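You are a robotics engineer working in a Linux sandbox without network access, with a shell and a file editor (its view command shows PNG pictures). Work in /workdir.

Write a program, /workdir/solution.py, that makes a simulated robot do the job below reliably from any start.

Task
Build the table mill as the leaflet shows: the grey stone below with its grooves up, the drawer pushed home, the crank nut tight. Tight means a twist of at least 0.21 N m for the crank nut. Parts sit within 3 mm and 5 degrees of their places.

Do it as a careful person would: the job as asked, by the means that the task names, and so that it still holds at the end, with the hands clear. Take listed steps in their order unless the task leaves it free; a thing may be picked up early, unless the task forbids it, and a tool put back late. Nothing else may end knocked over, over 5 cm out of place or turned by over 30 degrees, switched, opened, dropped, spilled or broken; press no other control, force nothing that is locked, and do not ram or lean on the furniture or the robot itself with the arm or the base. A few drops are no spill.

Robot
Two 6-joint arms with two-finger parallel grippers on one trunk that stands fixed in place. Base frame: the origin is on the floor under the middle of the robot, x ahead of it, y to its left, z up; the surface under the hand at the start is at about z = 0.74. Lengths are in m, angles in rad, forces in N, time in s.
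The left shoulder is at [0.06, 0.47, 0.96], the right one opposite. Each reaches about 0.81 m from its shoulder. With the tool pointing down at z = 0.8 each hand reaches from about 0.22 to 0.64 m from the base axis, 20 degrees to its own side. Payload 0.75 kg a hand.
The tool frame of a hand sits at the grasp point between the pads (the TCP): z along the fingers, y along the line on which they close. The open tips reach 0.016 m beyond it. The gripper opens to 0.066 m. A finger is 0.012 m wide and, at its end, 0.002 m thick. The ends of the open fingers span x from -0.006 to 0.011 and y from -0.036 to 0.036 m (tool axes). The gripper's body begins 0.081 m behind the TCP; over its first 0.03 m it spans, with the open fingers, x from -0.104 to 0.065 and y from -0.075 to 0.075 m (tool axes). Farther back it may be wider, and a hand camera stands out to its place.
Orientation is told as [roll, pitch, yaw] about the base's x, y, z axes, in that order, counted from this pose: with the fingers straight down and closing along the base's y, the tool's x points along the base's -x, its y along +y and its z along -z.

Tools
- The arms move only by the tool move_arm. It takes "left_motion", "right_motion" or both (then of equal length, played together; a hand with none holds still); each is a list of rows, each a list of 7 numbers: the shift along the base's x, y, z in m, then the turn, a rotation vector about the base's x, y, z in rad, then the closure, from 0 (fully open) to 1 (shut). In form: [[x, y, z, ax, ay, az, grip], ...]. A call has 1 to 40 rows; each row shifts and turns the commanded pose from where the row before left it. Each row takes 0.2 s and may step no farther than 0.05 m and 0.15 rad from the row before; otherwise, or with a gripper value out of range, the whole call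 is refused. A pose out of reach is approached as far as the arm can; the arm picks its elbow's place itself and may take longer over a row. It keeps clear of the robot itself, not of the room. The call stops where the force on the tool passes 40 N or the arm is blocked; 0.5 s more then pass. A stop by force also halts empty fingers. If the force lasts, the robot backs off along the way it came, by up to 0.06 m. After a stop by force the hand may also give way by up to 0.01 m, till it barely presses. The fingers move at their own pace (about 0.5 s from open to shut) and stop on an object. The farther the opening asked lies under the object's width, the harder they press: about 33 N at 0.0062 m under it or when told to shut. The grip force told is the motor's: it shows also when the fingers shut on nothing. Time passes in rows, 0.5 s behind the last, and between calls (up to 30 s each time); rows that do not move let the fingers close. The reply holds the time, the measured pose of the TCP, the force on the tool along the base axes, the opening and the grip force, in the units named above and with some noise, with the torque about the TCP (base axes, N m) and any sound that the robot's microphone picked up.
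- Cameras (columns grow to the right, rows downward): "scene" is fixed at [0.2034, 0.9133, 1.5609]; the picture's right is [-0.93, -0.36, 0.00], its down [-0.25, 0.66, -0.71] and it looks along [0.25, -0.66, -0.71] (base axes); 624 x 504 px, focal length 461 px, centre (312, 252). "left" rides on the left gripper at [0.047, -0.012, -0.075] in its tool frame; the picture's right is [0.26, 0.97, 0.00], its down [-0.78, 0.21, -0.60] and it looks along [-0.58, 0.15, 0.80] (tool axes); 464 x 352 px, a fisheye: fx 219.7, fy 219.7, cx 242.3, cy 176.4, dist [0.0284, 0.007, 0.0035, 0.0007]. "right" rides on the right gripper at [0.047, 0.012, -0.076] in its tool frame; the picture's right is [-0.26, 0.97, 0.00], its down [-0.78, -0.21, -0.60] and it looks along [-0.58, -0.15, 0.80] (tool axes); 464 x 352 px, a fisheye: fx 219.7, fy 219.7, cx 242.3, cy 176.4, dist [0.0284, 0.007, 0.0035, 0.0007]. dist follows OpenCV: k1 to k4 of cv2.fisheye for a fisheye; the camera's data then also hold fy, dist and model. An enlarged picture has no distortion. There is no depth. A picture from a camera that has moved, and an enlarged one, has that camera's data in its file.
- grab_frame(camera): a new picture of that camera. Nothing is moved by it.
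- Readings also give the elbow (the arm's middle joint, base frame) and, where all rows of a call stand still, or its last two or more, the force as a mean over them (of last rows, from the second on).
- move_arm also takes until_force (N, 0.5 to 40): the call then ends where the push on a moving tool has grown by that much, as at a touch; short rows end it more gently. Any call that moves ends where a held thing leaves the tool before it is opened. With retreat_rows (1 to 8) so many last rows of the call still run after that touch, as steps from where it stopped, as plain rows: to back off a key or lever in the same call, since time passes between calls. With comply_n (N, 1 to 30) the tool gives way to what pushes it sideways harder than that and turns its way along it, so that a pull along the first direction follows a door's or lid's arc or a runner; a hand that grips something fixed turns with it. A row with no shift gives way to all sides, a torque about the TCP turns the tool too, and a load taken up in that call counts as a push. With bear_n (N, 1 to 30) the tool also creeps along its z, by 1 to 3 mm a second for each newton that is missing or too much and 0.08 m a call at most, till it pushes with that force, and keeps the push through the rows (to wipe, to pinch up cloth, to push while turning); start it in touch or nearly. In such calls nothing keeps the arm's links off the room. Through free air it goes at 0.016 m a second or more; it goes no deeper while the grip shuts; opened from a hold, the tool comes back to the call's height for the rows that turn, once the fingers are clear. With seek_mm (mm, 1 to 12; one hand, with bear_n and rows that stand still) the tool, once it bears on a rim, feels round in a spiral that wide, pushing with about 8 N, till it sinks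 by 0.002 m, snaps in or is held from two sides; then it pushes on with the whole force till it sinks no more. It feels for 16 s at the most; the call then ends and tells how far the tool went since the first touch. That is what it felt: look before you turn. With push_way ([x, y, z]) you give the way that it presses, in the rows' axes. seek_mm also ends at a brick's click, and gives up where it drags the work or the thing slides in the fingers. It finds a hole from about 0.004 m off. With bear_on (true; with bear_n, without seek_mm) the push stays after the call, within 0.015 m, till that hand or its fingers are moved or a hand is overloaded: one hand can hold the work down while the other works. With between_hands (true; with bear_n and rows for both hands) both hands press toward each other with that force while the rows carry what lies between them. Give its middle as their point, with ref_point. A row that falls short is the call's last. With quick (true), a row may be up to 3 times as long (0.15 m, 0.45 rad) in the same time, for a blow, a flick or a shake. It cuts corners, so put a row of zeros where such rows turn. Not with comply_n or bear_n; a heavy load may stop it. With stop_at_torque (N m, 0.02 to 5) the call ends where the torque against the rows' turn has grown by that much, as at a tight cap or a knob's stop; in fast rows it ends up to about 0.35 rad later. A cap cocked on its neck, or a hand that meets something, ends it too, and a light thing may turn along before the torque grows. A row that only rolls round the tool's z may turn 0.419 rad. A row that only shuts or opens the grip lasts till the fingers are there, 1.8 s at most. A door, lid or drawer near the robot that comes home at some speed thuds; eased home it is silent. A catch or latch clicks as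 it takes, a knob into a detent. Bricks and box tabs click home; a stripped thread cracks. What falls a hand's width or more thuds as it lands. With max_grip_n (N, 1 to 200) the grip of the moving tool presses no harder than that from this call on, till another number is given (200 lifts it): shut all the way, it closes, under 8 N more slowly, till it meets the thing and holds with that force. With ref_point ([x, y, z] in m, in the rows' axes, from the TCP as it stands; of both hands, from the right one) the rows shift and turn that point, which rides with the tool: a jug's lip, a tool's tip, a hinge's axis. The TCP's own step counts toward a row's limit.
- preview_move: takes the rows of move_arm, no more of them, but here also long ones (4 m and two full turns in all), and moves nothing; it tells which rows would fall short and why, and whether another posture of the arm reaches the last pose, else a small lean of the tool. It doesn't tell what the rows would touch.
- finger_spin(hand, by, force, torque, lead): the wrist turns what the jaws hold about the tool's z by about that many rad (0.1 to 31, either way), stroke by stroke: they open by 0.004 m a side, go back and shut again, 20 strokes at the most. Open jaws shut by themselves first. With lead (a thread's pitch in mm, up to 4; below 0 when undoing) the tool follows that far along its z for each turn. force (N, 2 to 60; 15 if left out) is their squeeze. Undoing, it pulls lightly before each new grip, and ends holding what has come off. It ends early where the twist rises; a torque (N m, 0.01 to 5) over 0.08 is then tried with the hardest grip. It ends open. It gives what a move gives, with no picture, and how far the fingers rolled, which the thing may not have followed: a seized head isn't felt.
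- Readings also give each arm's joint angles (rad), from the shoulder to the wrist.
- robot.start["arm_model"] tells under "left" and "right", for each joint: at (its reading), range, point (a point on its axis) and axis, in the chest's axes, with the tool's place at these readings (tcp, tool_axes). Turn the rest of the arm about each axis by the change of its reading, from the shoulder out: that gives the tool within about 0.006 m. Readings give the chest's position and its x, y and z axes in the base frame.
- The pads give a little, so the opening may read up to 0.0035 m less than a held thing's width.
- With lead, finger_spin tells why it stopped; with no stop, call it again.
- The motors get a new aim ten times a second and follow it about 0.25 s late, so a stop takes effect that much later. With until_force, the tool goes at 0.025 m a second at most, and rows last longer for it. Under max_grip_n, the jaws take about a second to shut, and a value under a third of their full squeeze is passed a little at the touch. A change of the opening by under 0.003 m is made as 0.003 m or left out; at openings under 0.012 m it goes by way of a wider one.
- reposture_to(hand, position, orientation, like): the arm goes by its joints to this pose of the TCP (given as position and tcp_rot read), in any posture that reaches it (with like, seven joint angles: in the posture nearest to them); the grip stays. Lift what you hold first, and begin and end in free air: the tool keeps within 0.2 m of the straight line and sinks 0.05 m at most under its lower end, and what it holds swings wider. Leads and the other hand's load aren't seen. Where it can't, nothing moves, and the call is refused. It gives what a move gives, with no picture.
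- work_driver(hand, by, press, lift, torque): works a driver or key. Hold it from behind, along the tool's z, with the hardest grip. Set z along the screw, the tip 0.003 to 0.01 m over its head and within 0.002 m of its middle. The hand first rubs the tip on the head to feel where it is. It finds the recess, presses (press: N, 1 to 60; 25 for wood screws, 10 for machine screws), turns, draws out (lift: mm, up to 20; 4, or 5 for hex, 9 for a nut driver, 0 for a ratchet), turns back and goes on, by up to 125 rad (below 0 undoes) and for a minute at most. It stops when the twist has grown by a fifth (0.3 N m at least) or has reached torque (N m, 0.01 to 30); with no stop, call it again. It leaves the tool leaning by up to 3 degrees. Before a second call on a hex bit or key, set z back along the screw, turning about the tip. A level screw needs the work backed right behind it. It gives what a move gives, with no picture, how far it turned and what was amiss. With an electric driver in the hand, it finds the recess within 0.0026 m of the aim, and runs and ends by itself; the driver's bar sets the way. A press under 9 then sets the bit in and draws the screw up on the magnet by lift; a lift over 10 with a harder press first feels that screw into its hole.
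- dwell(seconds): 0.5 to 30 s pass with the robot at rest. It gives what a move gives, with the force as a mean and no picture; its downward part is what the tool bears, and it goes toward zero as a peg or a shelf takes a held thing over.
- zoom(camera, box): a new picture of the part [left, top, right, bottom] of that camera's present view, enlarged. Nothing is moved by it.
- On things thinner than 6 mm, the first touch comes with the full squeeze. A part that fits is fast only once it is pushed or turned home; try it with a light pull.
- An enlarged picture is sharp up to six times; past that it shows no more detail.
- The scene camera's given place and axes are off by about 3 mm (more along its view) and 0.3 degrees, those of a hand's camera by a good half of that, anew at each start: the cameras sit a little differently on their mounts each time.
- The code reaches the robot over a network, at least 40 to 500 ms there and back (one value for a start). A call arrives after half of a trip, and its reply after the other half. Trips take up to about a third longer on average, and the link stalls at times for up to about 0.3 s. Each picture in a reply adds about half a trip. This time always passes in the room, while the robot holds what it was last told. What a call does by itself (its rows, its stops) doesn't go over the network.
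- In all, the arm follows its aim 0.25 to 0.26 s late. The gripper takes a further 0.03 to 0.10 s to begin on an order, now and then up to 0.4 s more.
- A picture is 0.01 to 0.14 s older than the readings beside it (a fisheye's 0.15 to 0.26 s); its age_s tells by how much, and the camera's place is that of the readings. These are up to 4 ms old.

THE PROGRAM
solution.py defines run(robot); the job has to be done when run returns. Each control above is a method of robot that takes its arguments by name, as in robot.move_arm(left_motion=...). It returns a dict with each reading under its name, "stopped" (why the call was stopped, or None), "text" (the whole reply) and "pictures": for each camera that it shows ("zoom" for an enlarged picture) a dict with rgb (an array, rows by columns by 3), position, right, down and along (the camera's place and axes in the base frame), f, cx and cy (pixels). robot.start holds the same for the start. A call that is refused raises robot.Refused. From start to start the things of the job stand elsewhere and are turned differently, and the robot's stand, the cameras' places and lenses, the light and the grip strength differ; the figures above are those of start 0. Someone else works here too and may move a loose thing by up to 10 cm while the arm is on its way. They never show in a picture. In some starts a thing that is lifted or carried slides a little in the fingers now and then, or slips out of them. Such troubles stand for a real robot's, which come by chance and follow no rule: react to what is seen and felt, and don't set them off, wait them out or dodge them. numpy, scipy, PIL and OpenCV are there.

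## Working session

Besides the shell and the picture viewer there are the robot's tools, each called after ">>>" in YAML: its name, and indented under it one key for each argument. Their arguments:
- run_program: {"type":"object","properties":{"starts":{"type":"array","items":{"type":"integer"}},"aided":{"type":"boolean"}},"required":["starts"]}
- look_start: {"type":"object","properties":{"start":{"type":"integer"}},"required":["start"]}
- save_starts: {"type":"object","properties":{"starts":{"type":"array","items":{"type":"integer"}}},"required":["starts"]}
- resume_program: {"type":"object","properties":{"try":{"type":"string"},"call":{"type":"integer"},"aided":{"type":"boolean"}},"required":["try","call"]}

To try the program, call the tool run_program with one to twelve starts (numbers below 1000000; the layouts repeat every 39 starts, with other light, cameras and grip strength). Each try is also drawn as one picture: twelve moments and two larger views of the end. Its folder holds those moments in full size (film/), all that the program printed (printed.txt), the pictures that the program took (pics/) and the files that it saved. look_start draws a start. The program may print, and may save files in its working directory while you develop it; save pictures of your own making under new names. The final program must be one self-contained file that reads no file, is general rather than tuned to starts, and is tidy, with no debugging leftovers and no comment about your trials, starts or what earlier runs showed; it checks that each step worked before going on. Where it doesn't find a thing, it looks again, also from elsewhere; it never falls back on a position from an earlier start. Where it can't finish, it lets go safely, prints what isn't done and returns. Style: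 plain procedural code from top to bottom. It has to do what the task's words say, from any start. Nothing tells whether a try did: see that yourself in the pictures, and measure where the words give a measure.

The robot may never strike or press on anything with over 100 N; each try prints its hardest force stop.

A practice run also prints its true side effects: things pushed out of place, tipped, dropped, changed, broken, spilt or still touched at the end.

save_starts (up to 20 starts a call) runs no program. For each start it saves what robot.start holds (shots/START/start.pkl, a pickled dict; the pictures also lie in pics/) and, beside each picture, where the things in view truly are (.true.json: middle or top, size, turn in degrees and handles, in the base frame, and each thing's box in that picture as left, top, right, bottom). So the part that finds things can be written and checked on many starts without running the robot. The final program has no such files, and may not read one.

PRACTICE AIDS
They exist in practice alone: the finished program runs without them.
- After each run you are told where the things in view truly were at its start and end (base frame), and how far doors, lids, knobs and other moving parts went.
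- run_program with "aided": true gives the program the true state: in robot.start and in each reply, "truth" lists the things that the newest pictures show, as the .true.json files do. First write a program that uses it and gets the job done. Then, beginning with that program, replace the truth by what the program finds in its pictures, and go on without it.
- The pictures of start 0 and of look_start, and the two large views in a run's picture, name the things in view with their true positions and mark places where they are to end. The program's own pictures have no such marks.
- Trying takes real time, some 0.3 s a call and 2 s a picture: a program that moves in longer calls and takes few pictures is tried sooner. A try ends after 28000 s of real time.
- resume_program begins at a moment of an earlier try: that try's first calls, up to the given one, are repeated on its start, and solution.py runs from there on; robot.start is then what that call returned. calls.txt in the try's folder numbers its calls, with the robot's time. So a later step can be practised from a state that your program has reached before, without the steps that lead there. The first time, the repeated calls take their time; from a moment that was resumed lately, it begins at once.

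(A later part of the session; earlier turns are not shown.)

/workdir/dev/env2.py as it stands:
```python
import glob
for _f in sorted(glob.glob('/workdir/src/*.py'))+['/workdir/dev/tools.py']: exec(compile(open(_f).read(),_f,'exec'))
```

```bash
cd /workdir && cat src/75_finish.py src/80_job.py
```

```text
# ---------------------------------------------------------------- the drawer and the nut

TIGHT = 0.30        # the twist that is put on the nut, N m; the task asks for 0.21
SWEEP = 44          # of one stroke on the nut, degrees
PAST_NUT = 0.038    # the opening at which the fingers swing back round the nut


def on_base(place, yaw=0):
    return PLACE['base'] @ pose(np.array(place) * MM, rot_z(yaw * DEG))


def push_drawer():
    """Pushes the drawer home with the fingertips on either side of its knob."""
    opening, ahead = 0.026, PLACE['base'][:3, 0]
    front = apply(PLACE['drawer'], np.array([-25.2, 0, 20]) * MM)
    way = (on_base(DRAWER_HOME) - PLACE['drawer'])[:3, 3] @ ahead
    hands, others = list(ARM), fixed_bodies('drawer')
    turns = [PLACE['base'][:3, :3] @ rot_y(-tilt * DEG) @ TOOL_DOWN @ rot_z(roll) for tilt in (24, 32, 40, 48, 56)
             for roll in (0, np.pi)]
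    corners = [max(np.array([[-1.6, 0, 16], [8.5, 0, 16]]) * MM, key=lambda p: R @ p @ ahead) for R in turns]
    tools = np.array([pose(front - R @ p, R) for R, p in zip(turns, corners)])
    stages = [shifted(tools, along * ahead + up * UP) for along, up in ((-0.015, 0.025), (-0.012, 0), (way, 0))]

    def check(h, k):
        return tightness(min(gap(hand_bodies(T[k], opening), others, floor=True) for T in stages)), (hands[h], k)

    plan = cheapest(np.array([np.max([strain(hand, T) for T in stages], 0) for hand in hands]), check, 16)[1]
    if plan is None:
        raise Setback('no hand can get at the drawer to push it')
    hand, k = plan
    make_room(OTHER[hand], posed_bodies(hand, [T[k] for T in stages], opening))
    ARM[hand]['grip'] = 1 - opening / FULL_OPENING
    travel(hand, stages[0][k])
    calibrate(snap(hand))
    settle(hand, stages[1][k], 2 * MM, corners[k], 4)
    slide(hand, shifted(tools[k], -0.004 * ahead), 0.008, point=corners[k])
    if way > 0.012:
        slide(hand, shifted(tools[k], (way - 0.008) * ahead), 0.008, 5, corners[k], 0.1)
    left = slide(hand, shifted(tools[k], (way + 0.006) * ahead), 0.003, 2, corners[k], 0.1)
    PLACE['drawer'] = shifted(PLACE['drawer'], np.clip(way + 0.006 - left, 0, way) * ahead)
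    slide(hand, shifted(tool_pose(hand), -0.035 * ahead + 0.015 * UP), 0.015, point=corners[k], askew=0.1)
    check_base()
    confirm('drawer', views('drawer', hand, [OTHER[hand], 'scene']), spread_of([4 * MM, 1 * MM, 0.5 * MM], 0.01))


def plan_strokes():
    """The hand, and its grasp on the nut, that can swing clockwise round the stud through a whole stroke."""
    hands, others, steps = list(ARM), fixed_bodies('nut'), range(SWEEP // 4 + 1)
    holds = np.array([[pose(14.5 * MM * UP, rot_z(-az * DEG) @ rot_y(-tilt * DEG) @ TOOL_DOWN @ rot_z(roll))
                       @ pose([-2.5 * MM, 0, -12 * MM]) for tilt in range(14, 39, 3) for roll in (0, np.pi)]
                      for az in range(0, 360, 4)])
    tools, known = on_base(NUT_HOME) @ holds, {}

    def room(k, i):
        if (k, i) not in known:
            known[k, i] = gap(hand_bodies(tools[k, i], PAST_NUT), others)
        return known[k, i]

    def check(h, k, i):
        cost = 2 * tightness(min(room((k + step) % len(holds), i) for step in steps) - 1 * MM)
        if cost == np.inf:
            return cost, None
        more, away = way_out(hands[h], tools[k, i], PAST_NUT, (MESH['nut'], on_base(NUT_HOME)), others)
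        return cost + more, (hands[h], holds[k, i], away)

    each = np.array([hold_costs(hand, 'nut', tools, 0.008) for hand in hands])
    plan = cheapest(np.max([np.roll(each, -step, 1) for step in steps], 0), check, 2000)[1]
    if plan is None:
        raise Setback('no hand has room to turn the nut')
    return plan


def tighten():
    """Runs the nut down its thread with a light grip, stroke by stroke, then turns it tight with a firm one."""
    hand, G, away = plan_strokes()
    arm, point = ARM[hand], inv(G)[:3, 3]
    bias = {0: np.zeros(6), SWEEP: np.zeros(6)}     # by how much the joints fall short at the ends of a stroke

    def height():
        return (PLACE['nut'] - on_base(NUT_HOME))[2, 3]

    def tool_at(angle):
        return shifted(on_base(NUT_HOME, -angle), height() * UP) @ G

    def swing(end):
        start = -rotvec((tool_pose(hand) @ inv(tool_at(0)))[:3, :3])[2] / DEG
        shares = np.linspace(0, 1, 9)[1:]
        with suppress(Slip):
            follow(hand, [joints_for(hand, tool_at(start + s * (end - start))) + s * bias[end] for s in shares], 2)
            bias[end] += 0.6 * (joints_for(hand, tool_at(end)) - arm['q'])

    def twist_felt():
        return (arm['wrench'][3:] + np.cross((tool_pose(hand) - PLACE['nut'])[:3, 3], arm['wrench'][:3]))[2]

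    def wring(wanted):
        """One stroke with the hardest grip, which ends where that twist is felt. Returns whether it was."""
        set_opening(hand, 0, max_grip_n=200)
        twists = [0.0]
        for step in np.diff([joints_for(hand, tool_at(angle)) for angle in range(0, SWEEP + 1, 4)], axis=0):
            if np.mean(twists[-2:]) < wanted:
                with suppress(Slip):
                    follow(hand, [arm['q'] + step / 2, arm['q'] + step], 2)
                twists.append(twist_felt())
        set_opening(hand, PAST_NUT)
        return np.mean(twists[-2:]) >= wanted

    def look():
        check_base()
        turns = [twist(np.r_[0, 0, 0, angle * UP], middle('nut')) for angle in (-0.35, 0.35)]
        if not measure('nut', views('nut', hand), spread_of([0.6 * MM, 0.6 * MM, 1 * MM], [0, 0, 0.25]),
                       motions=turns):
            raise Setback('the nut is not to be made out on its stud')

    PLACE['nut'] = pose(PLACE['nut'][:3, 3], rot_z(heading(PLACE['nut'][:3, 0])))
    busy = posed_bodies(hand, [tool_at(0), tool_at(SWEEP), shifted(tool_at(0), away)], PAST_NUT)
    make_room(OTHER[hand], busy)
    arm['grip'] = 1 - PAST_NUT / FULL_OPENING
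    travel(hand, shifted(tool_at(0), away))
    try:
        look()
        for share in (0.9, 0.4):
            settle(hand, shifted(tool_at(0), share * away), 2.5 * MM, point, 3)
        look()
        slide(hand, tool_at(0), 0.007, point=point)
        settle(hand, tool_at(0), 1.2 * MM, point, 3)
        friction, spare = [], 10
        for stroke in range(120):
            set_opening(hand, 0, max_grip_n=6)
            swing(SWEEP)
            friction.append(twist_felt())
            set_opening(hand, PAST_NUT)
            swing(0)
            if stroke % 4 == 0:
                look()
            spare -= height() < 2 * MM
            if spare == 0:
                break
        else:
            raise Setback('the nut does not run down its thread')
        for stroke in range(10):
            look()
            settle(hand, tool_at(0), 1.2 * MM, point, 3)
            tight = wring(np.percentile(friction, 25) + max(TIGHT - 0.02 * stroke, 0.24))
            check_base()
            swing(0)
            if tight:
                return
        raise Setback('the nut does not get tight')
    finally:
        set_opening(hand, PAST_NUT, max_grip_n=200)
        back_away(hand, PAST_NUT, away)


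# ---------------------------------------------------------------- keeping track

LOOKS = [((0.34, 0.42, 0.96), 0, 0.1, 0), ((0.46, 0.44, 0.96), 0, 0.25, -1.3), ((0.50, 0.24, 0.97), -0.45, 0.45, 0),
         ((0.40, 0.12, 0.98), -1.3, 0.35, 0), ((0.33, 0.20, 0.98), -0.7, 0.0, 1.3)]


def look_round(hand):
    """Takes the hand over its half of the mat, and learns the errors of its camera and arm. Returns the pictures."""
    side, arm, pics = 1 if hand == 'left' else -1, ARM[hand], []
    for k, (p, az, tilt, roll) in enumerate(LOOKS):
        arm['grip'] = 0.0 if k % 2 == 0 else 0.5
        R = rot_z(side * az) @ rot_y(-tilt) @ TOOL_DOWN @ rot_z(side * roll)
        travel(hand, pose(np.multiply(p, [1, side, 1]), R))
        pics.append((snap(hand), arm['width'], arm['q']))
    calibrate_mount(hand, [(pic, width) for pic, width, _ in pics])
    for pic, width, q in pics:
        arm['width'] = width
        take_reading(hand, chain(hand, q)[0])
        pic.update(T=lens_of(hand)['T'], robot=robot_in_view(hand))
        pic['sure'] = calibrate(pic)
    go_home(hand)
    return [with_areas(pic) for pic, _, _ in pics if pic['sure']]


def loose():
    return [name for name in STEPS if name in PLACE and name not in RIG['mounted'] and not holder(name)]


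def review(names, pics):
    """Measures the parts anew, and forgets the places of those that the pictures don't bear out."""
    for name in names:
        near = [pic for pic in pics if shows(pic, middle(name))]
        if not measure(name, near, lying_prior(name, PLACE[name]), enough=0):
            forget(name)


def look_down(centre):
    """Pictures of that square of the table from the nearer free hand: one, or none if it can't get there."""
    hand = min(ARM, key=lambda h: norm(ARM[h]['shoulder'] - centre) + bool(ARM[h]['held']))
    T = plan_lookout(hand, grid(centre, 0.7 * TILE, 0.03), arm_bodies(OTHER[hand]), np.zeros(3), 0.9)
    vias = None if T is None or ARM[hand]['held'] else plan_way(hand, joints_for(hand, T))
    if vias is None:
        return []
    ARM[hand]['grip'] = 0.0
    pass_through(hand, vias)
    pic = snap(hand)
    calibrate(pic)
    return [with_areas(pic)]


def search(pics):
    """Looks for the missing parts in the pictures, then square by square, also from nearby and for fallen ones."""
    doubtful = find_in(pics)
    last_seen = [RIG['lost'].get(name, middle('base')) for name in missing()]
    for centre in sorted(tile_centres(), key=lambda c: min((norm(c - p) for p in last_seen), default=0)):
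        if missing():
            pics = pics + look_down(centre)
            here = [dict(pic, areas=[area for area in pic['areas'] if norm(area[0] - centre) < TILE]) for pic in pics]
            here = [pic for pic in here if pic['areas']]
            doubtful += find_in(here) + find_in(here, upright=False)
    accept(doubtful, 0.28)


def survey():
    """Finds the base and all parts, and gets to know the cameras and arms."""
    for hand, arm in ARM.items():
        choose_home(hand)
        follow(hand, np.linspace(arm['q'], joints_for(hand, arm['home']), 24)[1:])
    PLACE.clear()
    find_kit()
    tiles = scene_tiles()
    calibrate_scene(tiles)
    PLACE.update({f'leg{k + 1}': T for k, T in enumerate(leg_stands()[:4])}, spindle=PLACE['block'])
    found = find_in(tiles)
    pics = tiles + look_round('left') + look_round('right')
    found = [judged(name, T, pics) for merit, T, name in found if merit > 0.15]
    for _, _, name in found:
        PLACE.pop(name, None)
    accept(found)
    review(loose(), pics)
    search(pics)


def take_stock():
    """Gets the hands clear, and finds out anew what they hold and where everything is."""
    for hand, arm in ARM.items():
        if arm['held'] and arm['width'] < SHUT:
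            forget(arm['held'])
            arm['held'] = None
        for _ in range(4):
            if gap(load_bodies(hand, arm['q']), fixed_bodies(arm['held']), 0.02, True) < 0.015:
                lift(hand, 0.025)
        if not arm['held']:
            go_home(hand)
    find_base()
    for hand, arm in ARM.items():
        if arm['held']:
            try:
                check_hold(hand, ['scene'])
            except Setback:
                put_away(hand)
                go_home(hand)
    tiles = scene_tiles()
    review([name for name in loose() if share_seen('scene', name) > 0.5], tiles)
    search(tiles)


def all_in_place():
    """Whether the loose parts that the scene camera sees still lie where they did."""
    pics = [snap('scene', apply(PLACE['mat'], [-0.05, y, 0]), 0.27) for y in (-0.27, 0.27)]
    for name in loose():
        near = [pic for pic in pics if pic and shows(pic, middle(name))]
        if near and share_seen('scene', name) > 0.7:
            prior = lying_prior(name, PLACE[name])
            if (fitted(name, PLACE[name], near, prior, middle(name), 0)[0] < 0.45
                    and not measure(name, views(name, None, ['scene']), prior)):
                return False
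    return True


# ---------------------------------------------------------------- the job

def seat_of(name):
    return on_base(STEPS[name][0], -90 if name == 'crank' else 0)


def sits(name, seat, share=0.75):
    """Whether the part is at that seat, to this share of the 3 mm and 5 degrees that the task allows."""
    centre = MESH[kind(name)]['centre']
    off = difference(PLACE[name] @ pose(centre), seat @ pose(centre))
    fold = FOLD[kind(name)]
    yaw = 0 if fold == ROUND else wrap(heading((inv(seat) @ PLACE[name])[:3, 0]), 2 * np.pi / fold)
    return norm(off[:3] * [1, 1, 0.7]) < share * 3 * MM and np.hypot(yaw, lean(PLACE[name])) < share * 5 * DEG


def is_set(name, share=0.75):
    """Whether the part has been set in its place: the drawer anywhere on its runners, the nut on its stud."""
    if name not in PLACE or holder(name):
        return False
    off = (inv(seat_of(name)) @ PLACE[name])[:3, 3]
    if name == 'nut':
        return norm(off[:2]) < 2.5 * MM and off[2] < 3.5 * MM and lean(PLACE['nut']) < 0.1
    if name == 'drawer':
        return -0.01 < off[0] < 0.08 and sits(name, seat_of(name) @ pose([off[0], 0, 0]), 1.2)
    return sits(name, seat_of(name), share)


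def bearer_offset(name, seat):
    """How far aside of the seat the tips stand over which the part has to go."""
    if name not in BEARERS:
        return 0
    things, height = BEARERS[name]
    return (np.mean([apply(PLACE[thing], height * MM * UP) for thing in things], 0) - seat[:3, 3]) * [1, 1, 0]


def mount(name):
    """Gets the part onto its seat, by way of the other hand or of a stop on the mat if need be."""
    clear, entry = np.array(STEPS[name][1:]) * MM
    if not all_in_place():
        take_stock()
    tries = 0
    for _ in range(12):
        if name not in PLACE:
            raise Setback(f'the {kind(name)} is not to be found')
        seat, hand = seat_of(name), holder(name)
        seats, rise = seat @ twins(name), clear + 0.02
        if hand is None:
            if is_set(name, 0.7 + 0.1 * tries + 0.1 * RIG['whim']):
                return
            taking = plan_fetching(name, seats, rise)[1]
            if taking is None:
                raise Setback(f'no hand can get at the {kind(name)}')
            take(name, taking, max(0.045, rise * (norm((PLACE[name] - seat)[:2, 3]) < 0.02)))
            continue
        cost, plan = plan_setting(hand, name, seats, rise)
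        other, passing = plan_passing(hand, name, finishing(name, seats, rise)) if cost > 12 else (np.inf, None)
        if other < cost and 'taking' in passing:
            hand_over(hand, passing)
        elif other < cost:
            set_down(hand, passing, *[dict(leg=15, spindle=25).get(kind(name), 5) * MM] * 2)
        elif plan:
            set_down(hand, plan, clear, entry, bearer_offset(name, seat))
            tries += not holder(name)
            check_base()
        else:
            put_away(hand)
            take_stock()
    raise Setback(f'the {kind(name)} does not come to sit right')


def fit_drawer():
    if not is_set('drawer'):
        mount('drawer')
    for tries in range(3):
        push_drawer()
        if sits('drawer', on_base(DRAWER_HOME), 0.7 + 0.1 * tries):
            return
    raise Setback('the drawer does not go home')


def persist(step, *names):
    """Tries a step until it works, taking stock after each setback. Returns whether it did."""
    for attempt in range(9):
        RIG['whim'] = 0.5 * attempt
        try:
            if attempt and step is not survey:
                take_stock()
            step(*names)
            return True
        except (Setback, RIG['robot'].Refused) as setback:
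            print(f'Trying anew: {setback}.')
    return False


def build():
    """Builds the mill in the leaflet's order. Returns what is left undone."""
    if not persist(survey):
        return list(STEPS)
    for name in STEPS:
        if not (persist(fit_drawer) if name == 'drawer' else persist(mount, name)):
            return [other for other in STEPS if other not in RIG['mounted']]
        RIG['mounted'].append(name)
    return [] if persist(tighten) else ['tightening the nut']


def run(robot):
    connect(robot)
    undone = build()
    for hand, arm in ARM.items():
        with suppress(Setback, robot.Refused):
            if arm['held']:
                put_away(hand)
            go_home(hand)
    print('Not done: ' + ', '.join(undone) + '.' if undone else 'The mill is built and its nut is tight.')
```

```bash
cd /workdir && cat src/30_vision.py src/55_find.py
```

```text
# ---------------------------------------------------------------- pictures and rays

def picture(data):
    """A picture with its camera's pose and its colour gradients."""
    R = np.array([data['right'], data['down'], data['along']], float).T
    image = cv2.GaussianBlur(data['rgb'].astype(np.float32), (0, 0), 0.8)
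    light = cv2.GaussianBlur(image.mean(2), (0, 0), 3)
    valid = np.ones(light.shape, np.uint8)
    dist = data['dist'] if data.get('model') == 'fisheye' else None
    if dist is not None:
        v, u = np.indices(light.shape)
        valid = (np.hypot(u - data['cx'], v - data['cy']) < 1.08 * data['f']).astype(np.uint8)
    valid = cv2.erode(valid, np.ones((7, 7)), borderType=cv2.BORDER_CONSTANT, borderValue=0)
    return dict(T=pose(data['position'], Rotation.from_matrix(R).as_matrix()), f=data['f'], dist=dist, maps={},
                c=np.array([data['cx'], data['cy']]) - 0.5, valid=valid, gain=1 / (light + 30), robot=[],
                gx=cv2.Sobel(image, -1, 1, 0) / 8, gy=cv2.Sobel(image, -1, 0, 1) / 8)


def project(pic, points):
    X = (points - pic['T'][:3, 3]) @ pic['T'][:3, :3]
    if pic['dist'] is None:
        return X[..., :2] / np.maximum(X[..., 2:], 1e-4) * pic['f'] + pic['c']
    r = np.maximum(np.hypot(X[..., 0], X[..., 1]), 1e-9)
    a = np.arctan2(r, X[..., 2])
    a = a * np.polyval(np.r_[pic['dist'][::-1], 1], a * a)
    return X[..., :2] * (a / r * pic['f'])[..., None] + pic['c']


def nearest_pixels(pic, u):
    h, w = pic['valid'].shape
    return np.clip(u[..., 1] + 0.5, 0, h - 1).astype(int), np.clip(u[..., 0] + 0.5, 0, w - 1).astype(int)


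def in_view(pic, points):
    return pic['valid'][nearest_pixels(pic, project(pic, points))] > 0


def hidden(eye, points, bodies, slack=0.5 * MM):
    """Which points lie behind one of the bodies, (mesh, pose) pairs, as seen from eye."""
    out = np.zeros(len(points), bool)
    rays = points - eye
    length = norm(rays)
    rays = rays / length[:, None]
    for m, T in bodies:
        to = apply(T, m['centre']) - eye
        along = np.clip(rays @ to, 0, length)
        near = np.nonzero(~out & (norm(rays * along[:, None] - to) < m['radius']))[0]
        if len(near):
            corners = (apply(T, m['V']) - eye)[m['F']]
            a, b, c = corners.transpose(1, 0, 2)
            walls = np.array([np.cross(b, c), np.cross(c, a), np.cross(a, b)])
            volume = (walls[0] * a).sum(1)
            front = volume < -1e-14
            walls = (walls[:, front] / volume[front, None]).astype(np.float32)
            ends = (rays[near] * (length[near, None] - slack)).astype(np.float32)
            u, v, w = ends @ walls[0].T, ends @ walls[1].T, ends @ walls[2].T
            out[near] = ((u >= 0) & (v >= 0) & (w >= 0) & (u + v + w > 1)).any(1)
    return out


def outline(pic, bodies, others, gap=3.0, most=700):
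    """Points on the edges of the bodies that the picture shows, with the edges' directions."""
    eye = pic['T'][:3, 3]
    starts, ends = [], []
    for m, T in bodies:
        front = ((apply(inv(T), eye) - m['V'][m['F'][:, 0]]) * m['N']).sum(1)[m['sides']] > 0
        E = m['E'][(m['drawn'] & front.any(1)) | (front[:, 0] != front[:, 1])]
        starts.append(apply(T, m['V'][E[:, 0]]))
        ends.append(apply(T, m['V'][E[:, 1]]))
    a, b = np.concatenate(starts), np.concatenate(ends)
    total = np.r_[0, np.cumsum(norm(unit(a - eye) - unit(b - eye)) * pic['f'] + 1e-9)]
    at = np.arange(0.5, total[-1], max(gap, total[-1] / (5 * most)))
    k = np.searchsorted(total, at) - 1
    points = a[k] + (b - a)[k] * ((at - total[k]) / (total[k + 1] - total[k]))[:, None]
    seen = np.nonzero(in_view(pic, points))[0]
    seen = seen[~hidden(eye, points[seen], pic['robot'] + others + bodies)]
    if len(seen) > most:
        seen = seen[np.linspace(0, len(seen) - 1, most).astype(int)]
    return points[seen], unit(b - a)[k[seen]]


def linearise(pic, points, along, centre):
    """Pixels, edge normals, and the pixels' change under a small motion about centre."""
    u = project(pic, points)
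    J = np.stack([(project(pic, points + e * 1e-5) - u) / 1e-5 for e in np.eye(3)], -1)
    t = unit((J @ along[:, :, None])[..., 0])
    return u, np.c_[-t[:, 1], t[:, 0]], np.concatenate([J, np.cross((points - centre)[:, None], J)], -1)


def edge_peaks(pic, u, n, reach):
    """Offsets and strengths of the picture's edges along the normals."""
    s = np.arange(-reach - 1, reach + 2)
    at = (u[:, None] + s[:, None] * n[:, None]).astype(np.float32)
    gx, gy = [cv2.remap(pic[k], at, None, cv2.INTER_CUBIC, borderMode=cv2.BORDER_REPLICATE) for k in ('gx', 'gy')]
    nx, ny = n[:, 0, None, None], n[:, 1, None, None]
    across, along = norm(gx * nx + gy * ny), norm(gy * nx - gx * ny)
    left, mid, right = across[:, :-2], across[:, 1:-1], across[:, 2:]
    peak = (mid > left) & (mid >= right)
    offset = s[1:-1] + np.where(peak, 0.5 * (left - right) / np.minimum(left - 2 * mid + right, -1e-6), 0)
    g = np.maximum(mid - 1.5 * along[:, 1:-1], 0) * (pic['gain'] * pic['valid'])[nearest_pixels(pic, at[:, 1:-1])]
    return offset, peak * g * g / (g * g + 0.045 ** 2)


def edge_maps(pic, spread):
    """For eight edge directions, how near each pixel is to such an edge (in hundredths)."""
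    if spread not in pic['maps']:
        maps = []
        size = 2 * int(2 * spread) + 1
        for a in np.arange(8) * np.pi / 8:
            c, s = np.cos(a), np.sin(a)
            across, along = norm(pic['gx'] * c + pic['gy'] * s), norm(pic['gy'] * c - pic['gx'] * s)
            g = np.maximum(across - 1.2 * along, 0) * pic['gain'] * pic['valid']
            g = (g * g / (g * g + 0.05 ** 2)).astype(np.float32)
            wide = cv2.dilate(g, cv2.getStructuringElement(cv2.MORPH_ELLIPSE, (size // 2 | 1, size // 2 | 1)))
            wide = cv2.GaussianBlur(wide, (0, 0), spread / 2)
            near = (wide - 0.6 * cv2.GaussianBlur(wide, (0, 0), 3 * spread + 3)) * pic['valid']
            maps.append(np.round(100 * near).astype(np.int8))
        pic['maps'][spread] = np.array(maps)
    return pic['maps'][spread]


def edge_votes(pic, u, n, spread):
    """The mean of the edge maps over pixels u (..., points, 2) for edges with normals n."""
    k = np.round(np.arctan2(n[:, 1], n[:, 0]) / (np.pi / 8)).astype(int) % 8
    return edge_maps(pic, spread)[(k, *nearest_pixels(pic, u))].mean(-1) / 100


# ---------------------------------------------------------------- fitting models to pictures

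def spread_of(shift, turn):
    """A prior as a matrix whose columns are standard deviations of the motion."""
    return np.diag(np.r_[np.broadcast_to(shift, 3), np.broadcast_to(turn, 3)].astype(float))


def rough_guesses(pic, bodies, others, centre, prior, count):
    """The likeliest motions of the bodies within the prior, by random search on the edge maps."""
    points, along = outline(pic, bodies, others, most=260)
    if len(points) < 12:
        return []
    u, n, J = linearise(pic, points, along, centre)
    J = (J @ prior).astype(np.float32)
    size, axes = np.linalg.eigh(np.einsum('nij,nik->jk', J, J) / len(u))
    size = np.sqrt(np.maximum(size, 1e-9))
    if size.max() < 1.5:
        return []
    rng = np.random.default_rng(0)
    z = rng.normal(size=(2500, prior.shape[1])) * 1.2
    for spread in (5, 3, 3, 2, 2):
        at = u + (z.astype(np.float32) @ J.reshape(-1, J.shape[2]).T).reshape(len(z), -1, 2)
        z = z[np.argsort(0.002 * (z * z).sum(1) - edge_votes(pic, at, n, spread))]
        best = []
        far = np.ones(len(z), bool)
        while far.any() and len(best) < 16:
            best.append(z[far.argmax()])
            far &= norm((z - best[-1]) @ axes * size) > spread
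        best = np.array(best)
        noise = rng.normal(size=(70, *best.shape)) * np.minimum(0.4 * spread / size, 0.7) @ axes.T
        z = np.r_[best, (best + noise).reshape(-1, best.shape[1])]
    return list(best[:count])


def refine(pics, bodies, others, centre, prior, z, widths, most=700):
    """Draws the bodies' edges onto the pictures' edges. z is the motion in units of the prior."""
    fit = dict(motion=np.eye(4), score=0.0, count=0, support=0.0, info=np.zeros((6, 6)), z=z)
    for width in widths:
        motion = twist(prior @ z, centre)
        moved = [(m, motion @ T) for m, T in bodies]
        rows, offsets, strengths = [], [], []
        for pic in pics:
            points, along = outline(pic, moved, others, most=most)
            if len(points):
                u, n, J = linearise(pic, points, along, apply(motion, centre))
                offset, strength = edge_peaks(pic, u, n, int(2.5 * width + 2))
                rows.append((n[:, None] @ J)[:, 0])
                offsets.append(offset)
                strengths.append(strength)
        if sum(map(len, rows)) < 8:
            return fit
        J, offset, strength = np.concatenate(rows), np.concatenate(offsets), np.concatenate(strengths)
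        A = J @ prior
        step = np.zeros(len(z))
        for sigma in np.geomspace(width, max(0.6 * width, 0.6), 6):
            w = strength * np.exp(-0.5 * ((offset - (A @ step)[:, None]) / sigma) ** 2)
            total = w.sum(1)
            target = (w * offset).sum(1) / (total + 1e-9)
            weight = total / (total + 0.25) / (4 * sigma * sigma)
            H = A.T @ (A * weight[:, None]) + np.eye(len(z))
            step = np.linalg.solve(H, A.T @ (weight * target) - z)
        z = z + step
        match = (strength * np.exp(-0.5 * (offset - (A @ step)[:, None]) ** 2)).max(1)
        fit = dict(motion=twist(prior @ z, centre), score=match.mean(), count=len(J), support=match.sum(),
                   info=J.T @ (J * weight[:, None]), z=z)
    return fit


def merit(fit):
    return fit['score'] * fit['count'] / (fit['count'] + 15) - 0.002 * fit['z'] @ fit['z']


def align(pics, bodies, others, centre, prior, enough=1.0):
    """The common motion of the bodies that makes them agree best with the pictures.
    The search goes farther afield unless the nearest fit scores enough."""
    fits = [refine(pics, bodies, others, centre, prior, np.zeros(prior.shape[1]), widths, 300)
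            for widths in ((4, 2, 1.2), (1.5, 1.2))]
    if max(fit['score'] for fit in fits) < enough:
        for pic in pics:
            fits += [refine(pics, bodies, others, centre, prior, z, (2.5, 1.2), 300)
                     for z in rough_guesses(pic, bodies, others, centre, prior, 4 - len(pics) // 2)]
    return refine(pics, bodies, others, centre, prior, max(fits, key=merit)['z'], (1.5, 1.0))


# ---------------------------------------------------------------- finding things

TILE = 0.135    # half the side of a square of the table that is searched in one picture


def grid(centre, span, spacing):
    steps = np.arange(-span, span + spacing / 2, spacing)
    x, y = np.meshgrid(centre[0] + steps, centre[1] + steps)
    return np.c_[x.ravel(), y.ravel(), np.full(x.size, MAT_TOP)]


def beyond_mat(points):
    """The level way from the mat to each point."""
    m, T = MESH['mat'], PLACE['mat']
    local = apply(inv(T), points) - m['centre']
    return (local - np.clip(local, -m['half'], m['half'])) * [1, 1, 0] @ T[:3, :3].T


def rests(name):
    """The orientations in which a thing can lie on a level top, the upright one first."""
    m = MESH[kind(name)]
    planes = ConvexHull(m['V']).equations
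    feet = m['mass_centre'] - planes[:, :3] * (planes @ np.r_[m['mass_centre'], 1])[:, None]
    steady = (feet @ planes[:, :3].T + planes[:, 3]).max(1) < 1e-6
    downs = [-UP]
    for down in planes[steady, :3]:
        if (twins(name)[:, :3, :3] @ down @ np.transpose(downs)).max() < np.cos(15 * DEG):
            downs.append(down)
    return [turn_between(unit(down + [1e-6, 0, 0]), -UP) for down in downs]


def laid(m, R, spots):
    """Poses of a thing that lies over the spots: on the mat, on the table, or tipped over the mat's edge."""
    V = (m['V'] - m['mass_centre']) @ R.T
    height = -V[:, 2].min()
    out = beyond_mat(spots)
    foot = norm(out)[:, None] + unit(out) @ V[V[:, 2] < 3 * MM - height].T
    off = norm(out) > 0
    tipped = off & (foot.min(1) < 0)
    angle = tipped * np.arcsin((MAT_TOP - TABLE_TOP) / np.maximum(foot.max(1), 0.02))
    tip = Rotation.from_rotvec(np.cross(UP, unit(out)) * angle[:, None]).as_matrix()
    T = np.tile(np.eye(4), (len(spots), 1, 1))
    T[:, :3, :3] = tip @ R
    T[:, :3, 3] = spots - out + (tip @ (out + height * UP - R @ m['mass_centre'])[..., None])[..., 0]
    T[off & ~tipped, 2, 3] -= MAT_TOP - TABLE_TOP
    return T


def votes(pic, bodies, poses, spacing):
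    """How well the picture's edges agree with the bodies (in their own frame) at each of some alike poses."""
    T = poses[len(poses) // 2]
    points, along = outline(dict(pic, robot=[], valid=np.ones((1, 1))), [(m, T @ X) for m, X in bodies], [], 1, 70)
    normals = linearise(pic, points, along, T[:3, 3])[1]
    points = poses[:, :3, :3] @ apply(inv(T), points).T + poses[:, :3, 3:]
    width = 0.6 * spacing * pic['f'] / norm(T[:3, 3] - pic['T'][:3, 3])
    spread = 2 if width < 2.5 else 3 if width < 4 else 5
    return edge_votes(pic, project(pic, points.transpose(0, 2, 1)), normals, spread)


def guesses(name, pic, area, orientations):
    """The likeliest poses of a thing in a square of the table, given by its middle and half its side."""
    m = MESH[kind(name)]
    spacing = np.clip(m['radius'] / 8, 3 * MM, 7 * MM)
    spots = grid(*area, spacing)
    spots = spots[(norm(beyond_mat(spots)) < 0.12) & (norm(spots[:, :1] - 0.46) < 0.27)]
    found = []
    for R in orientations if len(spots) else []:
        fold = FOLD[kind(name)] if abs(R[2, 2]) > 0.99 else 1
        turns = 1 if fold == ROUND else int(2 * np.pi / fold * m['radius'] / (1.4 * spacing)) + 1
        for yaw in np.arange(turns) * 2 * np.pi / fold / turns:
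            poses = laid(m, rot_z(yaw) @ R, spots)
            score = votes(pic, [(m, np.eye(4))], poses, spacing)
            for _ in range(4):
                best = score.argmax()
                found.append((score[best], poses[best]))
                score[norm(spots - spots[best]) < 0.5 * m['radius']] = -1
    return found


def lying_prior(name, T, shift=3 * MM):
    """How far a thing that lies near T may be from it."""
    m = MESH[kind(name)]
    over_edge = norm(beyond_mat(apply(T, m['V']))).max() > 0.4 * m['radius']
    tilt, height = (0.12, 3 * MM) if over_edge else (0.04, 1.5 * MM) if lean(T) > 0.2 else (0.01, 1 * MM)
    yaw = 0 if FOLD[kind(name)] == ROUND and lean(T) < 0.1 else shift / m['radius']
    return spread_of([shift, shift, height], [tilt, tilt, yaw])


def shows(pic, point):
    eye = pic['T'][:3, 3]
    return in_view(pic, point) and norm(point - eye) < 0.0018 * pic['f'] and not hidden(eye, point[None], pic['robot'])[0]


def judged(name, T, pics):
    """A guess drawn onto the edges of pictures from up to four places: its merit, its pose and the thing's name."""
    m, used = MESH[kind(name)], []
    centre = apply(T, m['centre'])
    for pic in sorted(pics, key=lambda p: norm(p['T'][:3, 3] - centre) / p['f']):
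        if len(used) < 4 and all(norm((pic['T'] - p['T'])[:3, 3]) > 0.05 for p in used) and shows(pic, centre):
            used.append(pic)
    fit = refine(used, [(m, T)], all_but(name), centre, lying_prior(name, T), np.zeros(6), (4, 2.5, 1.5, 1), 200)
    merit = fit['score'] * fit['count'] / (fit['count'] + 20) - 0.1 * (len(used) < 2)
    return merit, facing(name, fit['motion'] @ T, used), name


def finds(name, pics, upright):
    """The best fits of a thing anywhere in the pictures' areas."""
    orientations = rests(name)[:1] if upright else rests(name)[1:]
    found = [g for pic in pics for area in pic['areas'] for g in guesses(name, pic, area, orientations)]
    m, kept = MESH[kind(name)], []
    for _, T in sorted(found, key=lambda g: -g[0]):
        alike = sum(norm(apply(T, m['centre']) - apply(K, m['centre'])) < 0.6 * m['radius'] for K in kept)
        if len(kept) < 12 and alike < 3 and not clashes(name, T):
            kept.append(T)
    return [judged(name, T, pics) for T in kept]


def clashes(name, T):
    """Whether the thing, at T, would stand where something else is known to be."""
    m = MESH[kind(name)]
    points = apply(T, dots(m, 5 * MM))
    for other, X in all_but(name, 'mat'):
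        if norm(apply(X, other['centre']) - apply(T, m['centre'])) < other['radius'] + m['radius']:
            inside = (np.abs(apply(inv(X), points) - other['centre']) < other['half'] - 4 * MM).all(1)
            if inside.any() and np.mean(tree(other).query(apply(inv(X), points[inside]))[0] < 9 * MM) * inside.mean() > 0.3:
                return True
    return False


def accept(found, least=0.4):
    """Takes the best fits that don't get in each other's way."""
    for score, T, name in sorted(found, key=lambda f: -f[0]):
        if score > least and name not in PLACE and not clashes(name, T):
            PLACE[name] = T


def unexplained(pic):
    """The picture without the edges of the things whose places are known."""
    known = np.zeros_like(pic['valid'])
    known[nearest_pixels(pic, project(pic, outline(pic, all_but(), [], 1.5, 8000)[0]))] = 1
    return dict(pic, gain=pic['gain'] * (1 - cv2.dilate(known, np.ones((3, 3)))), maps={})


def missing():
    return [name for name in STEPS if name not in PLACE]


def find_in(pics, upright=True):
    """Looks for the missing parts, upright or fallen, in the pictures. Returns the doubtful finds too."""
    fresh = [unexplained(pic) for pic in pics if missing()]
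    found = [f for name in missing() for f in finds(name, fresh, upright)]
    accept(found)
    return found


def locate(pic, bodies, centre, yaws):
    """The best level pose near centre for the bodies, of which the first is the base, and its score."""
    spots = grid(centre, 0.3, 8 * MM)
    fits = []
    for yaw in yaws:
        poses = shifted(np.tile(pose(R=rot_z(yaw)), (len(spots), 1, 1)), spots)
        score = votes(pic, bodies, poses, 10 * MM) + votes(pic, bodies[:1], poses, 10 * MM)
        for T in poses[np.argsort(-score)[:2]]:
            fit = refine([pic], [(m, T @ X) for m, X in bodies], [], T[:3, 3],
                         spread_of([0.01, 0.01, 0.002], [0.004, 0.004, 0.02]), np.zeros(6), (4, 2, 1))
            fits.append((fit['score'], fit['motion'] @ T))
    return max(fits, key=lambda f: f[0])


def levelled(T):
    return pose([*T[:2, 3], MAT_TOP], rot_z(heading(T[:3, 0])))


def find_kit():
    """Finds the base with its mat and stands, and sets the scene camera right by them."""
    kit = dict(base=np.eye(4), mat=np.eye(4), rack=pose([-0.175, -0.395, 0]), block=pose([-0.175, 0.365, 0]))
    score, T = locate(snap('scene'), [(MESH[name], X) for name, X in kit.items()], [0.55, 0.05],
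                      np.arange(-9, 10, 1.5) * DEG)
    if score < 0.25:
        raise Setback('the base is not to be seen')
    PLACE.update({name: levelled(T) @ X for name, X in kit.items()})
    RIG['scene']['T'] = levelled(T) @ inv(T) @ RIG['scene']['T']


def find_base():
    """Finds the base again, however far it has slid."""
    if not check_base():
        names = ['base'] + RIG['mounted']
        score, T = locate(snap('scene'), [(m, inv(PLACE['base']) @ X) for m, X in bodies_of(names)],
                          PLACE['base'][:3, 3], np.arange(-60, 61, 3) * DEG)
        if score > 0.4:
            motion = levelled(T) @ inv(PLACE['base'])
            PLACE.update({name: motion @ PLACE[name] for name in names})
            check_base()


def tile_centres():
    """The middles of squares that cover the mat and the table round it."""
    return [apply(PLACE['mat'], [x, y, 0]) for x in (-0.165, 0.105) for y in (-0.445, -0.175, 0.095, 0.365)]


def scene_tiles():
    pics = [(snap('scene', centre + 0.02 * UP, TILE + 0.075), centre) for centre in tile_centres()]
    return [dict(pic, areas=[(centre, TILE)]) for pic, centre in pics if pic]


def with_areas(pic):
    """A hand's picture, with the squares of the table that it shows."""
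    centres = np.concatenate([grid(centre, TILE / 2, TILE) for centre in tile_centres()])
    return dict(pic, areas=[(centre, TILE / 2) for centre in centres if shows(pic, centre)])


def calibrate_scene(pics):
    fit = refine(pics, bodies_of(FIXTURES), all_but(*FIXTURES), PLACE['base'][:3, 3], spread_of(0.003, 0.005),
                 np.zeros(6), (3, 2, 1, 1))
    RIG['scene']['T'] = inv(fit['motion']) @ RIG['scene']['T']
    for pic in pics:
        pic['T'] = RIG['scene']['T']
```

```bash
cd /workdir && cat dev/hooks.py dev/mock.py tmp/t2.py build.sh dev/sub.py; ls runs | tail -20; ls dev
```

```text
# ---- development hooks
import os, sys, time, pickle, copy, traceback
os.makedirs('dbg', exist_ok=True)
np.set_printoptions(precision=1, suppress=True, linewidth=200)
cv2.setNumThreads(1)
DEV = dict(n=0, t=0.0, log=open('log.txt', 'w'), depth=0, k=0, cpu=time.process_time())
def fmt(x): return '[' + ' '.join(f'{v:.1f}'.replace('-0.0', '0').replace('.0', '') for v in x) + ']' if isinstance(x, np.ndarray) and x.ndim == 1 else str(x)
def log(*a):
    DEV['log'].write(f"[{DEV['n']} {DEV['t']:.0f} {time.process_time() - DEV['cpu']:.0f}]" + ' ' * DEV['depth'] + ' ' + ' '.join(' '.join(map(fmt, a)).split()) + '\n'); DEV['log'].flush()
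class Proxy:
    def __init__(s, r): s.r = r; s.start = r.start; s.Refused = r.Refused
    def __getattr__(s, name):
        f = getattr(s.r, name)
        def call(**k):
            r = f(**k); DEV['n'] += 1; DEV['t'] = r.get('t', DEV['t'])
            if name not in ('grab_frame', 'zoom'):
                DEV['g'] = max(r['left_gripper_force'], r['right_gripper_force'])
                extra = [l for l in r['text'].split('\n') if l and not l.startswith(('t:', 'left_', 'right_', 'chest')) and 'joints allow' not in l and 'stops so far' not in l]
                if extra or r['stopped']: log('REPLY', r['stopped'], extra)
            if DEV.get('until', 1e9) < DEV['t']: raise RuntimeError('time')
            return r
        return call
def traced(name, show=None, state=False):
    f = globals()[name]
    def g(*a, **k):
        if state: save_state(name)
        log('>', name, *[x for x in a if isinstance(x, (str, float, int))]); DEV['depth'] += 1
        try: r = f(*a, **k)
        except Setback as e: log('! Setback', e); raise
        finally: DEV['depth'] -= 1
        if show: log('<', name, show(r, *a, **k))
        return r
    globals()[name] = g
def flat(t): return [y for x in t for y in flat(x)] if isinstance(t, tuple) else [t]
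def quiet(name, show):
    f = globals()[name]
    def g(*a, **k):
        n = DEV['n']; r = f(*a, **k); log(name, f"({DEV['n'] - n})", *flat(show(r, *a, **k))); return r
    globals()[name] = g
def save_state(tag):
    rig = {k: v for k, v in RIG.items() if k not in ('robot', 'scene')}
    slim = lambda p: {k: v for k, v in p.items() if k in ('T', 'f', 'dist', 'c', 'valid', 'robot') and k != 'robot'}
    pickle.dump(dict(ARM={h: dict(a, lens=slim(a['lens'])) for h, a in ARM.items()}, PLACE=PLACE, RIG=dict(rig, scene=slim(RIG['scene']))), open(f"dbg/state_{DEV['n']}.pkl", 'wb'))
def overlay(pic, bodies, others, tag, crop=None):
    im = np.clip(255 * (pic['rgb'] / 255) ** 0.8, 0, 255).astype(np.uint8)
    im = cv2.resize(im, None, fx=2, fy=2, interpolation=cv2.INTER_CUBIC)
    for B, O, col in ((others, bodies, (0, 200, 255)), (bodies, others, (0, 255, 0))):
        if B:
            u = ((project(pic, outline(pic, B, O, gap=2, most=1500)[0]) + .5) * 2).astype(int)
            ok = (u[:, 0] >= 0) & (u[:, 1] >= 0) & (u[:, 0] < im.shape[1]) & (u[:, 1] < im.shape[0]); im[u[ok, 1], u[ok, 0]] = col
    if pic.get('camera') != 'scene': im = im[::-1, ::-1]
    cv2.imwrite(f"dbg/{DEV['n']:04d}_{tag}_{pic.get('camera')}.jpg", im[..., ::-1], [1, 85])
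_picture = picture
def picture(d): return dict(_picture(d), rgb=d['rgb'])
_align = align
def align(*a, **k):
    DEV['fit'] = _align(*a, **k); return DEV['fit']
_measure = measure
def measure(name, pics, prior, *a, **k):
    T0 = PLACE[name]; c = MESH[kind(name)]['centre']; r = _measure(name, pics, prior, *a, **k); T = PLACE[name]
    each = [refine([p], [(MESH[kind(name)], T)], all_but(name), apply(T0, c), prior * 1e-3, np.zeros(prior.shape[1]), (1,), 300) for p in pics]
    score = sum(e['support'] for e in each) / max(1, sum(e['count'] for e in each))
    log('measure', name, r, f"score {score:.2f}", ' '.join(f"{p['camera'][0]}:{e['score']:.2f}/{e['count']}" for p, e in list(zip(pics, each))[:4]), 'moved', difference(T @ pose(c), T0 @ pose(c)) * 1e3)
    if DRAW or not r or score < 0.52:
        for p in pics[:3]: overlay(p, [(MESH[kind(name)], T)], all_but(name), name)
    if name in STEPS and norm((T - seat_of(name))[:2, 3]) < 0.01: log('  OFF', name, difference(T, seat_of(name))[:5] * 1e3, 'yaw', round(np.degrees(wrap(heading((inv(seat_of(name)) @ T)[:3, 0]), 2 * np.pi / FOLD[kind(name)])), 1), holder(name) or 'free')
    return r
_calibrate = calibrate
def calibrate(pic, *a):
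    h = pic['camera']; T0 = tool_pose(h); r = _calibrate(pic, *a); f = DEV['fit']
    log('calibrate', h, r, f"score {f['score']:.2f}/{f['count']}", difference(tool_pose(h), T0) * 1e3, 'r', ARM[h]['error'][12:] * 1e3)
    if not r: overlay(pic, all_but(), [], 'cal')
    return r
_send = send
def send(hand, aims, rest=0, **o):
    r = _send(hand, aims, rest, **o); a = ARM[hand]
    print(hand, a['held'], *np.r_[a['q'], a['aim'], a['slack'], a['wrench'], a['width']].round(4), file=DEV.setdefault('j', open('joints.txt', 'a')), flush=True)
    return r
def tilt_of(T): return round(np.degrees(np.arccos(-T[2, 2])))
DRAW = False
quiet('settle', lambda r, h, T, within=0, point=(0, 0, 0), *a, **k: (h, miss(h, T, point) * 1e3))
quiet('slide', lambda r, h, T, stride=0, push=0, point=(0, 0, 0), *a, **k: (h, f'left {r * 1e3:.1f}', miss(h, T, point) * 1e3, ARM[h]['wrench'][:3]))
quiet('travel', lambda r, h, T: (h, miss(h, T, (0, 0, 0)) * 1e3))
quiet('relax', lambda r, h, *a: (h, ARM[h]['wrench'][:3]))
quiet('set_opening', lambda r, h, w, **k: (h, f"{w * 1e3:.1f} -> {ARM[h]['width'] * 1e3:.1f}"))
quiet('calibrate_mount', lambda r, h, s: (h, difference(ARM[h]['mount'], ARM[h]['told_mount']) * 1e3, DEV['fit']['score']))
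quiet('plan_fetching', lambda r, name, *a: (name, round(r[0], 1), r[1] and (r[1]['hand'], 'tilt', tilt_of(PLACE[name] @ r[1]['G']), 'camz', round((PLACE[name] @ r[1]['G'])[2, 0], 2), 'w', round(r[1]['width'] * 1e3, 1), 'at', r[1]['G'][:3, 3] * 1e3)))
_check_base = check_base
def check_base():
    T = PLACE['base']; r = _check_base(); log('check_base', f"{DEV['fit']['score']:.2f}/{DEV['fit']['count']}", difference(PLACE['base'], T)[[0, 1, 5]] * 1e3); return r
_accept = accept
def accept(found, least=0.4):
    _accept(found, least)
    for name in sorted({f[2] for f in found}):
        if name not in PLACE or max(f[0] for f in found if f[2] == name) < 0.5: log('finds', name, name in PLACE, *[f"{s:.2f}@{(apply(T, MESH[kind(name)]['centre'])[:2] * 1e3).round()}" for s, T, n in sorted(found, key=lambda f: -f[0]) if n == name][:5])
for _n in ('survey', 'take', 'hand_over', 'set_down', 'push_drawer', 'tighten', 'take_stock', 'put_away'): traced(_n, state=_n != 'survey')
quiet('all_in_place', lambda r: r)
quiet('plan_strokes', lambda r: (r[0], 'tilt', tilt_of(r[1]), 'az', round(np.degrees(heading(r[1][:3, 2]))), 'camz', round(r[1][2, 0], 2)))
_follow = follow
def follow(hand, path, rest=0, **o):
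    _follow(hand, path, rest, **o); a = ARM[hand]
    if rest == 2: log('swing', len(path), 'az', round(np.degrees(heading(tool_pose(hand)[:3, 2]))), 'TZ', round((a['wrench'][3:] + np.cross((tool_pose(hand) - PLACE['nut'])[:3, 3], a['wrench'][:3]))[2], 2), 'w', round(a['width'] * 1e3, 1), 'g', DEV.get('g'), (tool_pose(hand) - PLACE['nut'])[:3, 3] * 1e3, a['wrench'][:3])
traced('mount', state=True)
_print = print
def print(*a, **k):
    if 'file' not in k: log('PRINT', *a)
    _print(*a, **k)
QUIET = True
_run = run
def run(robot):
    try: (main if 'main' in globals() else _run)(Proxy(robot))
    except Exception: log(traceback.format_exc()); _print(traceback.format_exc()[-300:])
    import resource; save_state('end'); log('END', 'MB', resource.getrusage(0).ru_maxrss // 1024)
def restore(robot, path):
    s = pickle.load(open(path, 'rb')); ARM.update(s['ARM']); PLACE.update(s['PLACE']); RIG.update(mounted=[], lost={}, whim=0.0); RIG.update(s['RIG'], robot=robot); DEV['n'] = int(path.split('_')[-1][:-4])
exec(open('/workdir/dev/env2.py').read())
NAME={'flour drawer':'drawer','bed stone':'bed','mill spindle':'spindle','iron rynd':'rynd','runner stone':'runner','stone case':'case','brass damsel':'damsel','turned leg':'leg','hopper frame':'frame','mill hopper':'hopper','hopper lid':'lid','crank handle':'crank','crank nut':'nut'}
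YAW0={'drawer':90,'frame':90}
class Fake: pass
def load_start(s):
    r=Fake(); r.start=pickle.load(open(f'/workdir/shots/{s}/start.pkl','rb')); PLACE.clear(); connect(r); return r
def true_places(s):
    ts=truth(s); sp=[t for t in ts if t['name']=='mill spindle'][0]['centre']; off=np.r_[sp[0]-.35,sp[1]-.52,0]
    B=pose(np.array([.525,.155,.752])+off)
    out=dict(base=B,mat=B,rack=B@pose([-.175,-.395,0]),block=B@pose([-.175,.365,0]))
    keep=dict(PLACE); PLACE.update(out)
    for k in range(4): out[f'leg{k+1}']=out['rack']@pose([0,.075-.05*k,0])
    for t in ts:
        n=NAME[t['name']]
        if n=='leg': continue
        m=MESH[n]; R=rot_z((t['yaw']+YAW0.get(n,0))*DEG)
        if t['tilt']>45: R=R@min(rests(n),key=lambda R:abs(np.degrees(np.arccos(R[2,2]))-t['tilt']))
        c=np.r_[t['centre'][:2],.752]+R@(m['mass_centre']-m['centre'])*[1,1,0]
        out[n]=laid(m,R,c[None])[0] if t['tilt'] else pose(np.r_[t['centre'][:2],.752]-R@(m['centre']*[1,1,0]),R)
    PLACE.clear(); PLACE.update(keep)
    return out
def load_state(path):
    s = pickle.load(open(path, 'rb')); ARM.update(s['ARM']); PLACE.clear(); PLACE.update(s['PLACE']); RIG.update(s['RIG'])
exec(open('dev/mock.py').read())
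def tl(T): return round(np.degrees(np.arccos(-T[2,2])))
only=[a for a in sys.argv[1:] if not a.isdigit()]
for s in [int(a) for a in sys.argv[1:] if a.isdigit()]:
    load_start(s); PLACE.update(true_places(s)); out=[]
    for name,(_,rise,_) in STEPS.items():
        if name not in PLACE: continue
        seat=seat_of(name); seats=seat@twins(name); t=time.time(); rise=rise*MM+.02
        if not only or kind(name) in only:
            cost,tk=plan_fetching(name,seats,rise); txt=f'{name}:{cost:.1f}'
            if tk:
                h=tk['hand']; txt+=f" {h[0]}{tl(PLACE[name]@tk['G'])}"; hold=inv(tk['G']),tk['width']
                c,p=plan_setting(h,name,seats,rise,hold)
                if c>12:
                    c,p=plan_passing(h,name,finishing(name,seats,rise),hold)
                    if p and 'taking' in p: txt+=f" >H{tl(seat@p['taking']['G'])}"
                    elif p: txt+=f" >S{(p['seat'][:2,3]*1e3).round().astype(int)}"
            out.append(txt+(f' ({time.time()-t:.0f}s)' if time.time()-t>4 else ''))
        PLACE[name]=seat if name!='drawer' else seat@pose([.069,0,0])
    if not only or 'strokes' in only:
        t=time.time()
        try:
            r=plan_strokes(); out.append(f"strokes {r[0][0]} tilt {tl(r[1])} az {np.degrees(heading(r[1][:3,2])):.0f} camz {r[1][2,0]:.2f} ({time.time()-t:.0f}s)")
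        except Setback as e: out.append(str(e))
    print(s,' | '.join(out),flush=True)
#!/bin/bash
# ./build.sh [extra files]  -> dev build;  ./build.sh final -> final build
cd /workdir
if [ "$1" = final ]; then cat src/*.py > solution.py; else (echo "import os; os.environ['OMP_NUM_THREADS']=os.environ['OPENBLAS_NUM_THREADS']='1'"; cat src/*.py dev/hooks.py "$@") > solution.py; fi
python3 -c "import ast;ast.parse(open('/workdir/solution.py').read())"
def sub(p,a,b,n=1):
    p='/workdir/'+p; s=open(p).read(); assert a in s,(p,a); open(p,'w').write(s.replace(a,b,n))
def cut(p,a,b,new):
    p='/workdir/'+p; s=open(p).read(); i=s.index(a); j=len(s) if b is None else s.index(b,i); open(p,'w').write(s[:i]+new+s[j:])
034_start8
036_start100
036_start113
036_start126
036_start139
036_start14
036_start15
036_start16
036_start178
036_start23
036_start39
037_start0
037_start100
037_start11
037_start14
037_start23
037_start26
037_start3
037_start31
037_start8
e1.py
e2.py
e3.py
e4.py
e5.py
e6.py
e7.py
e8.py
e9.py
env.py
env2.py
hooks.py
lib0.py
mock.py
models0.py
mont.py
par.json
photo.py
pics.py
replay.py
sub.py
surv.py
tools.py
```

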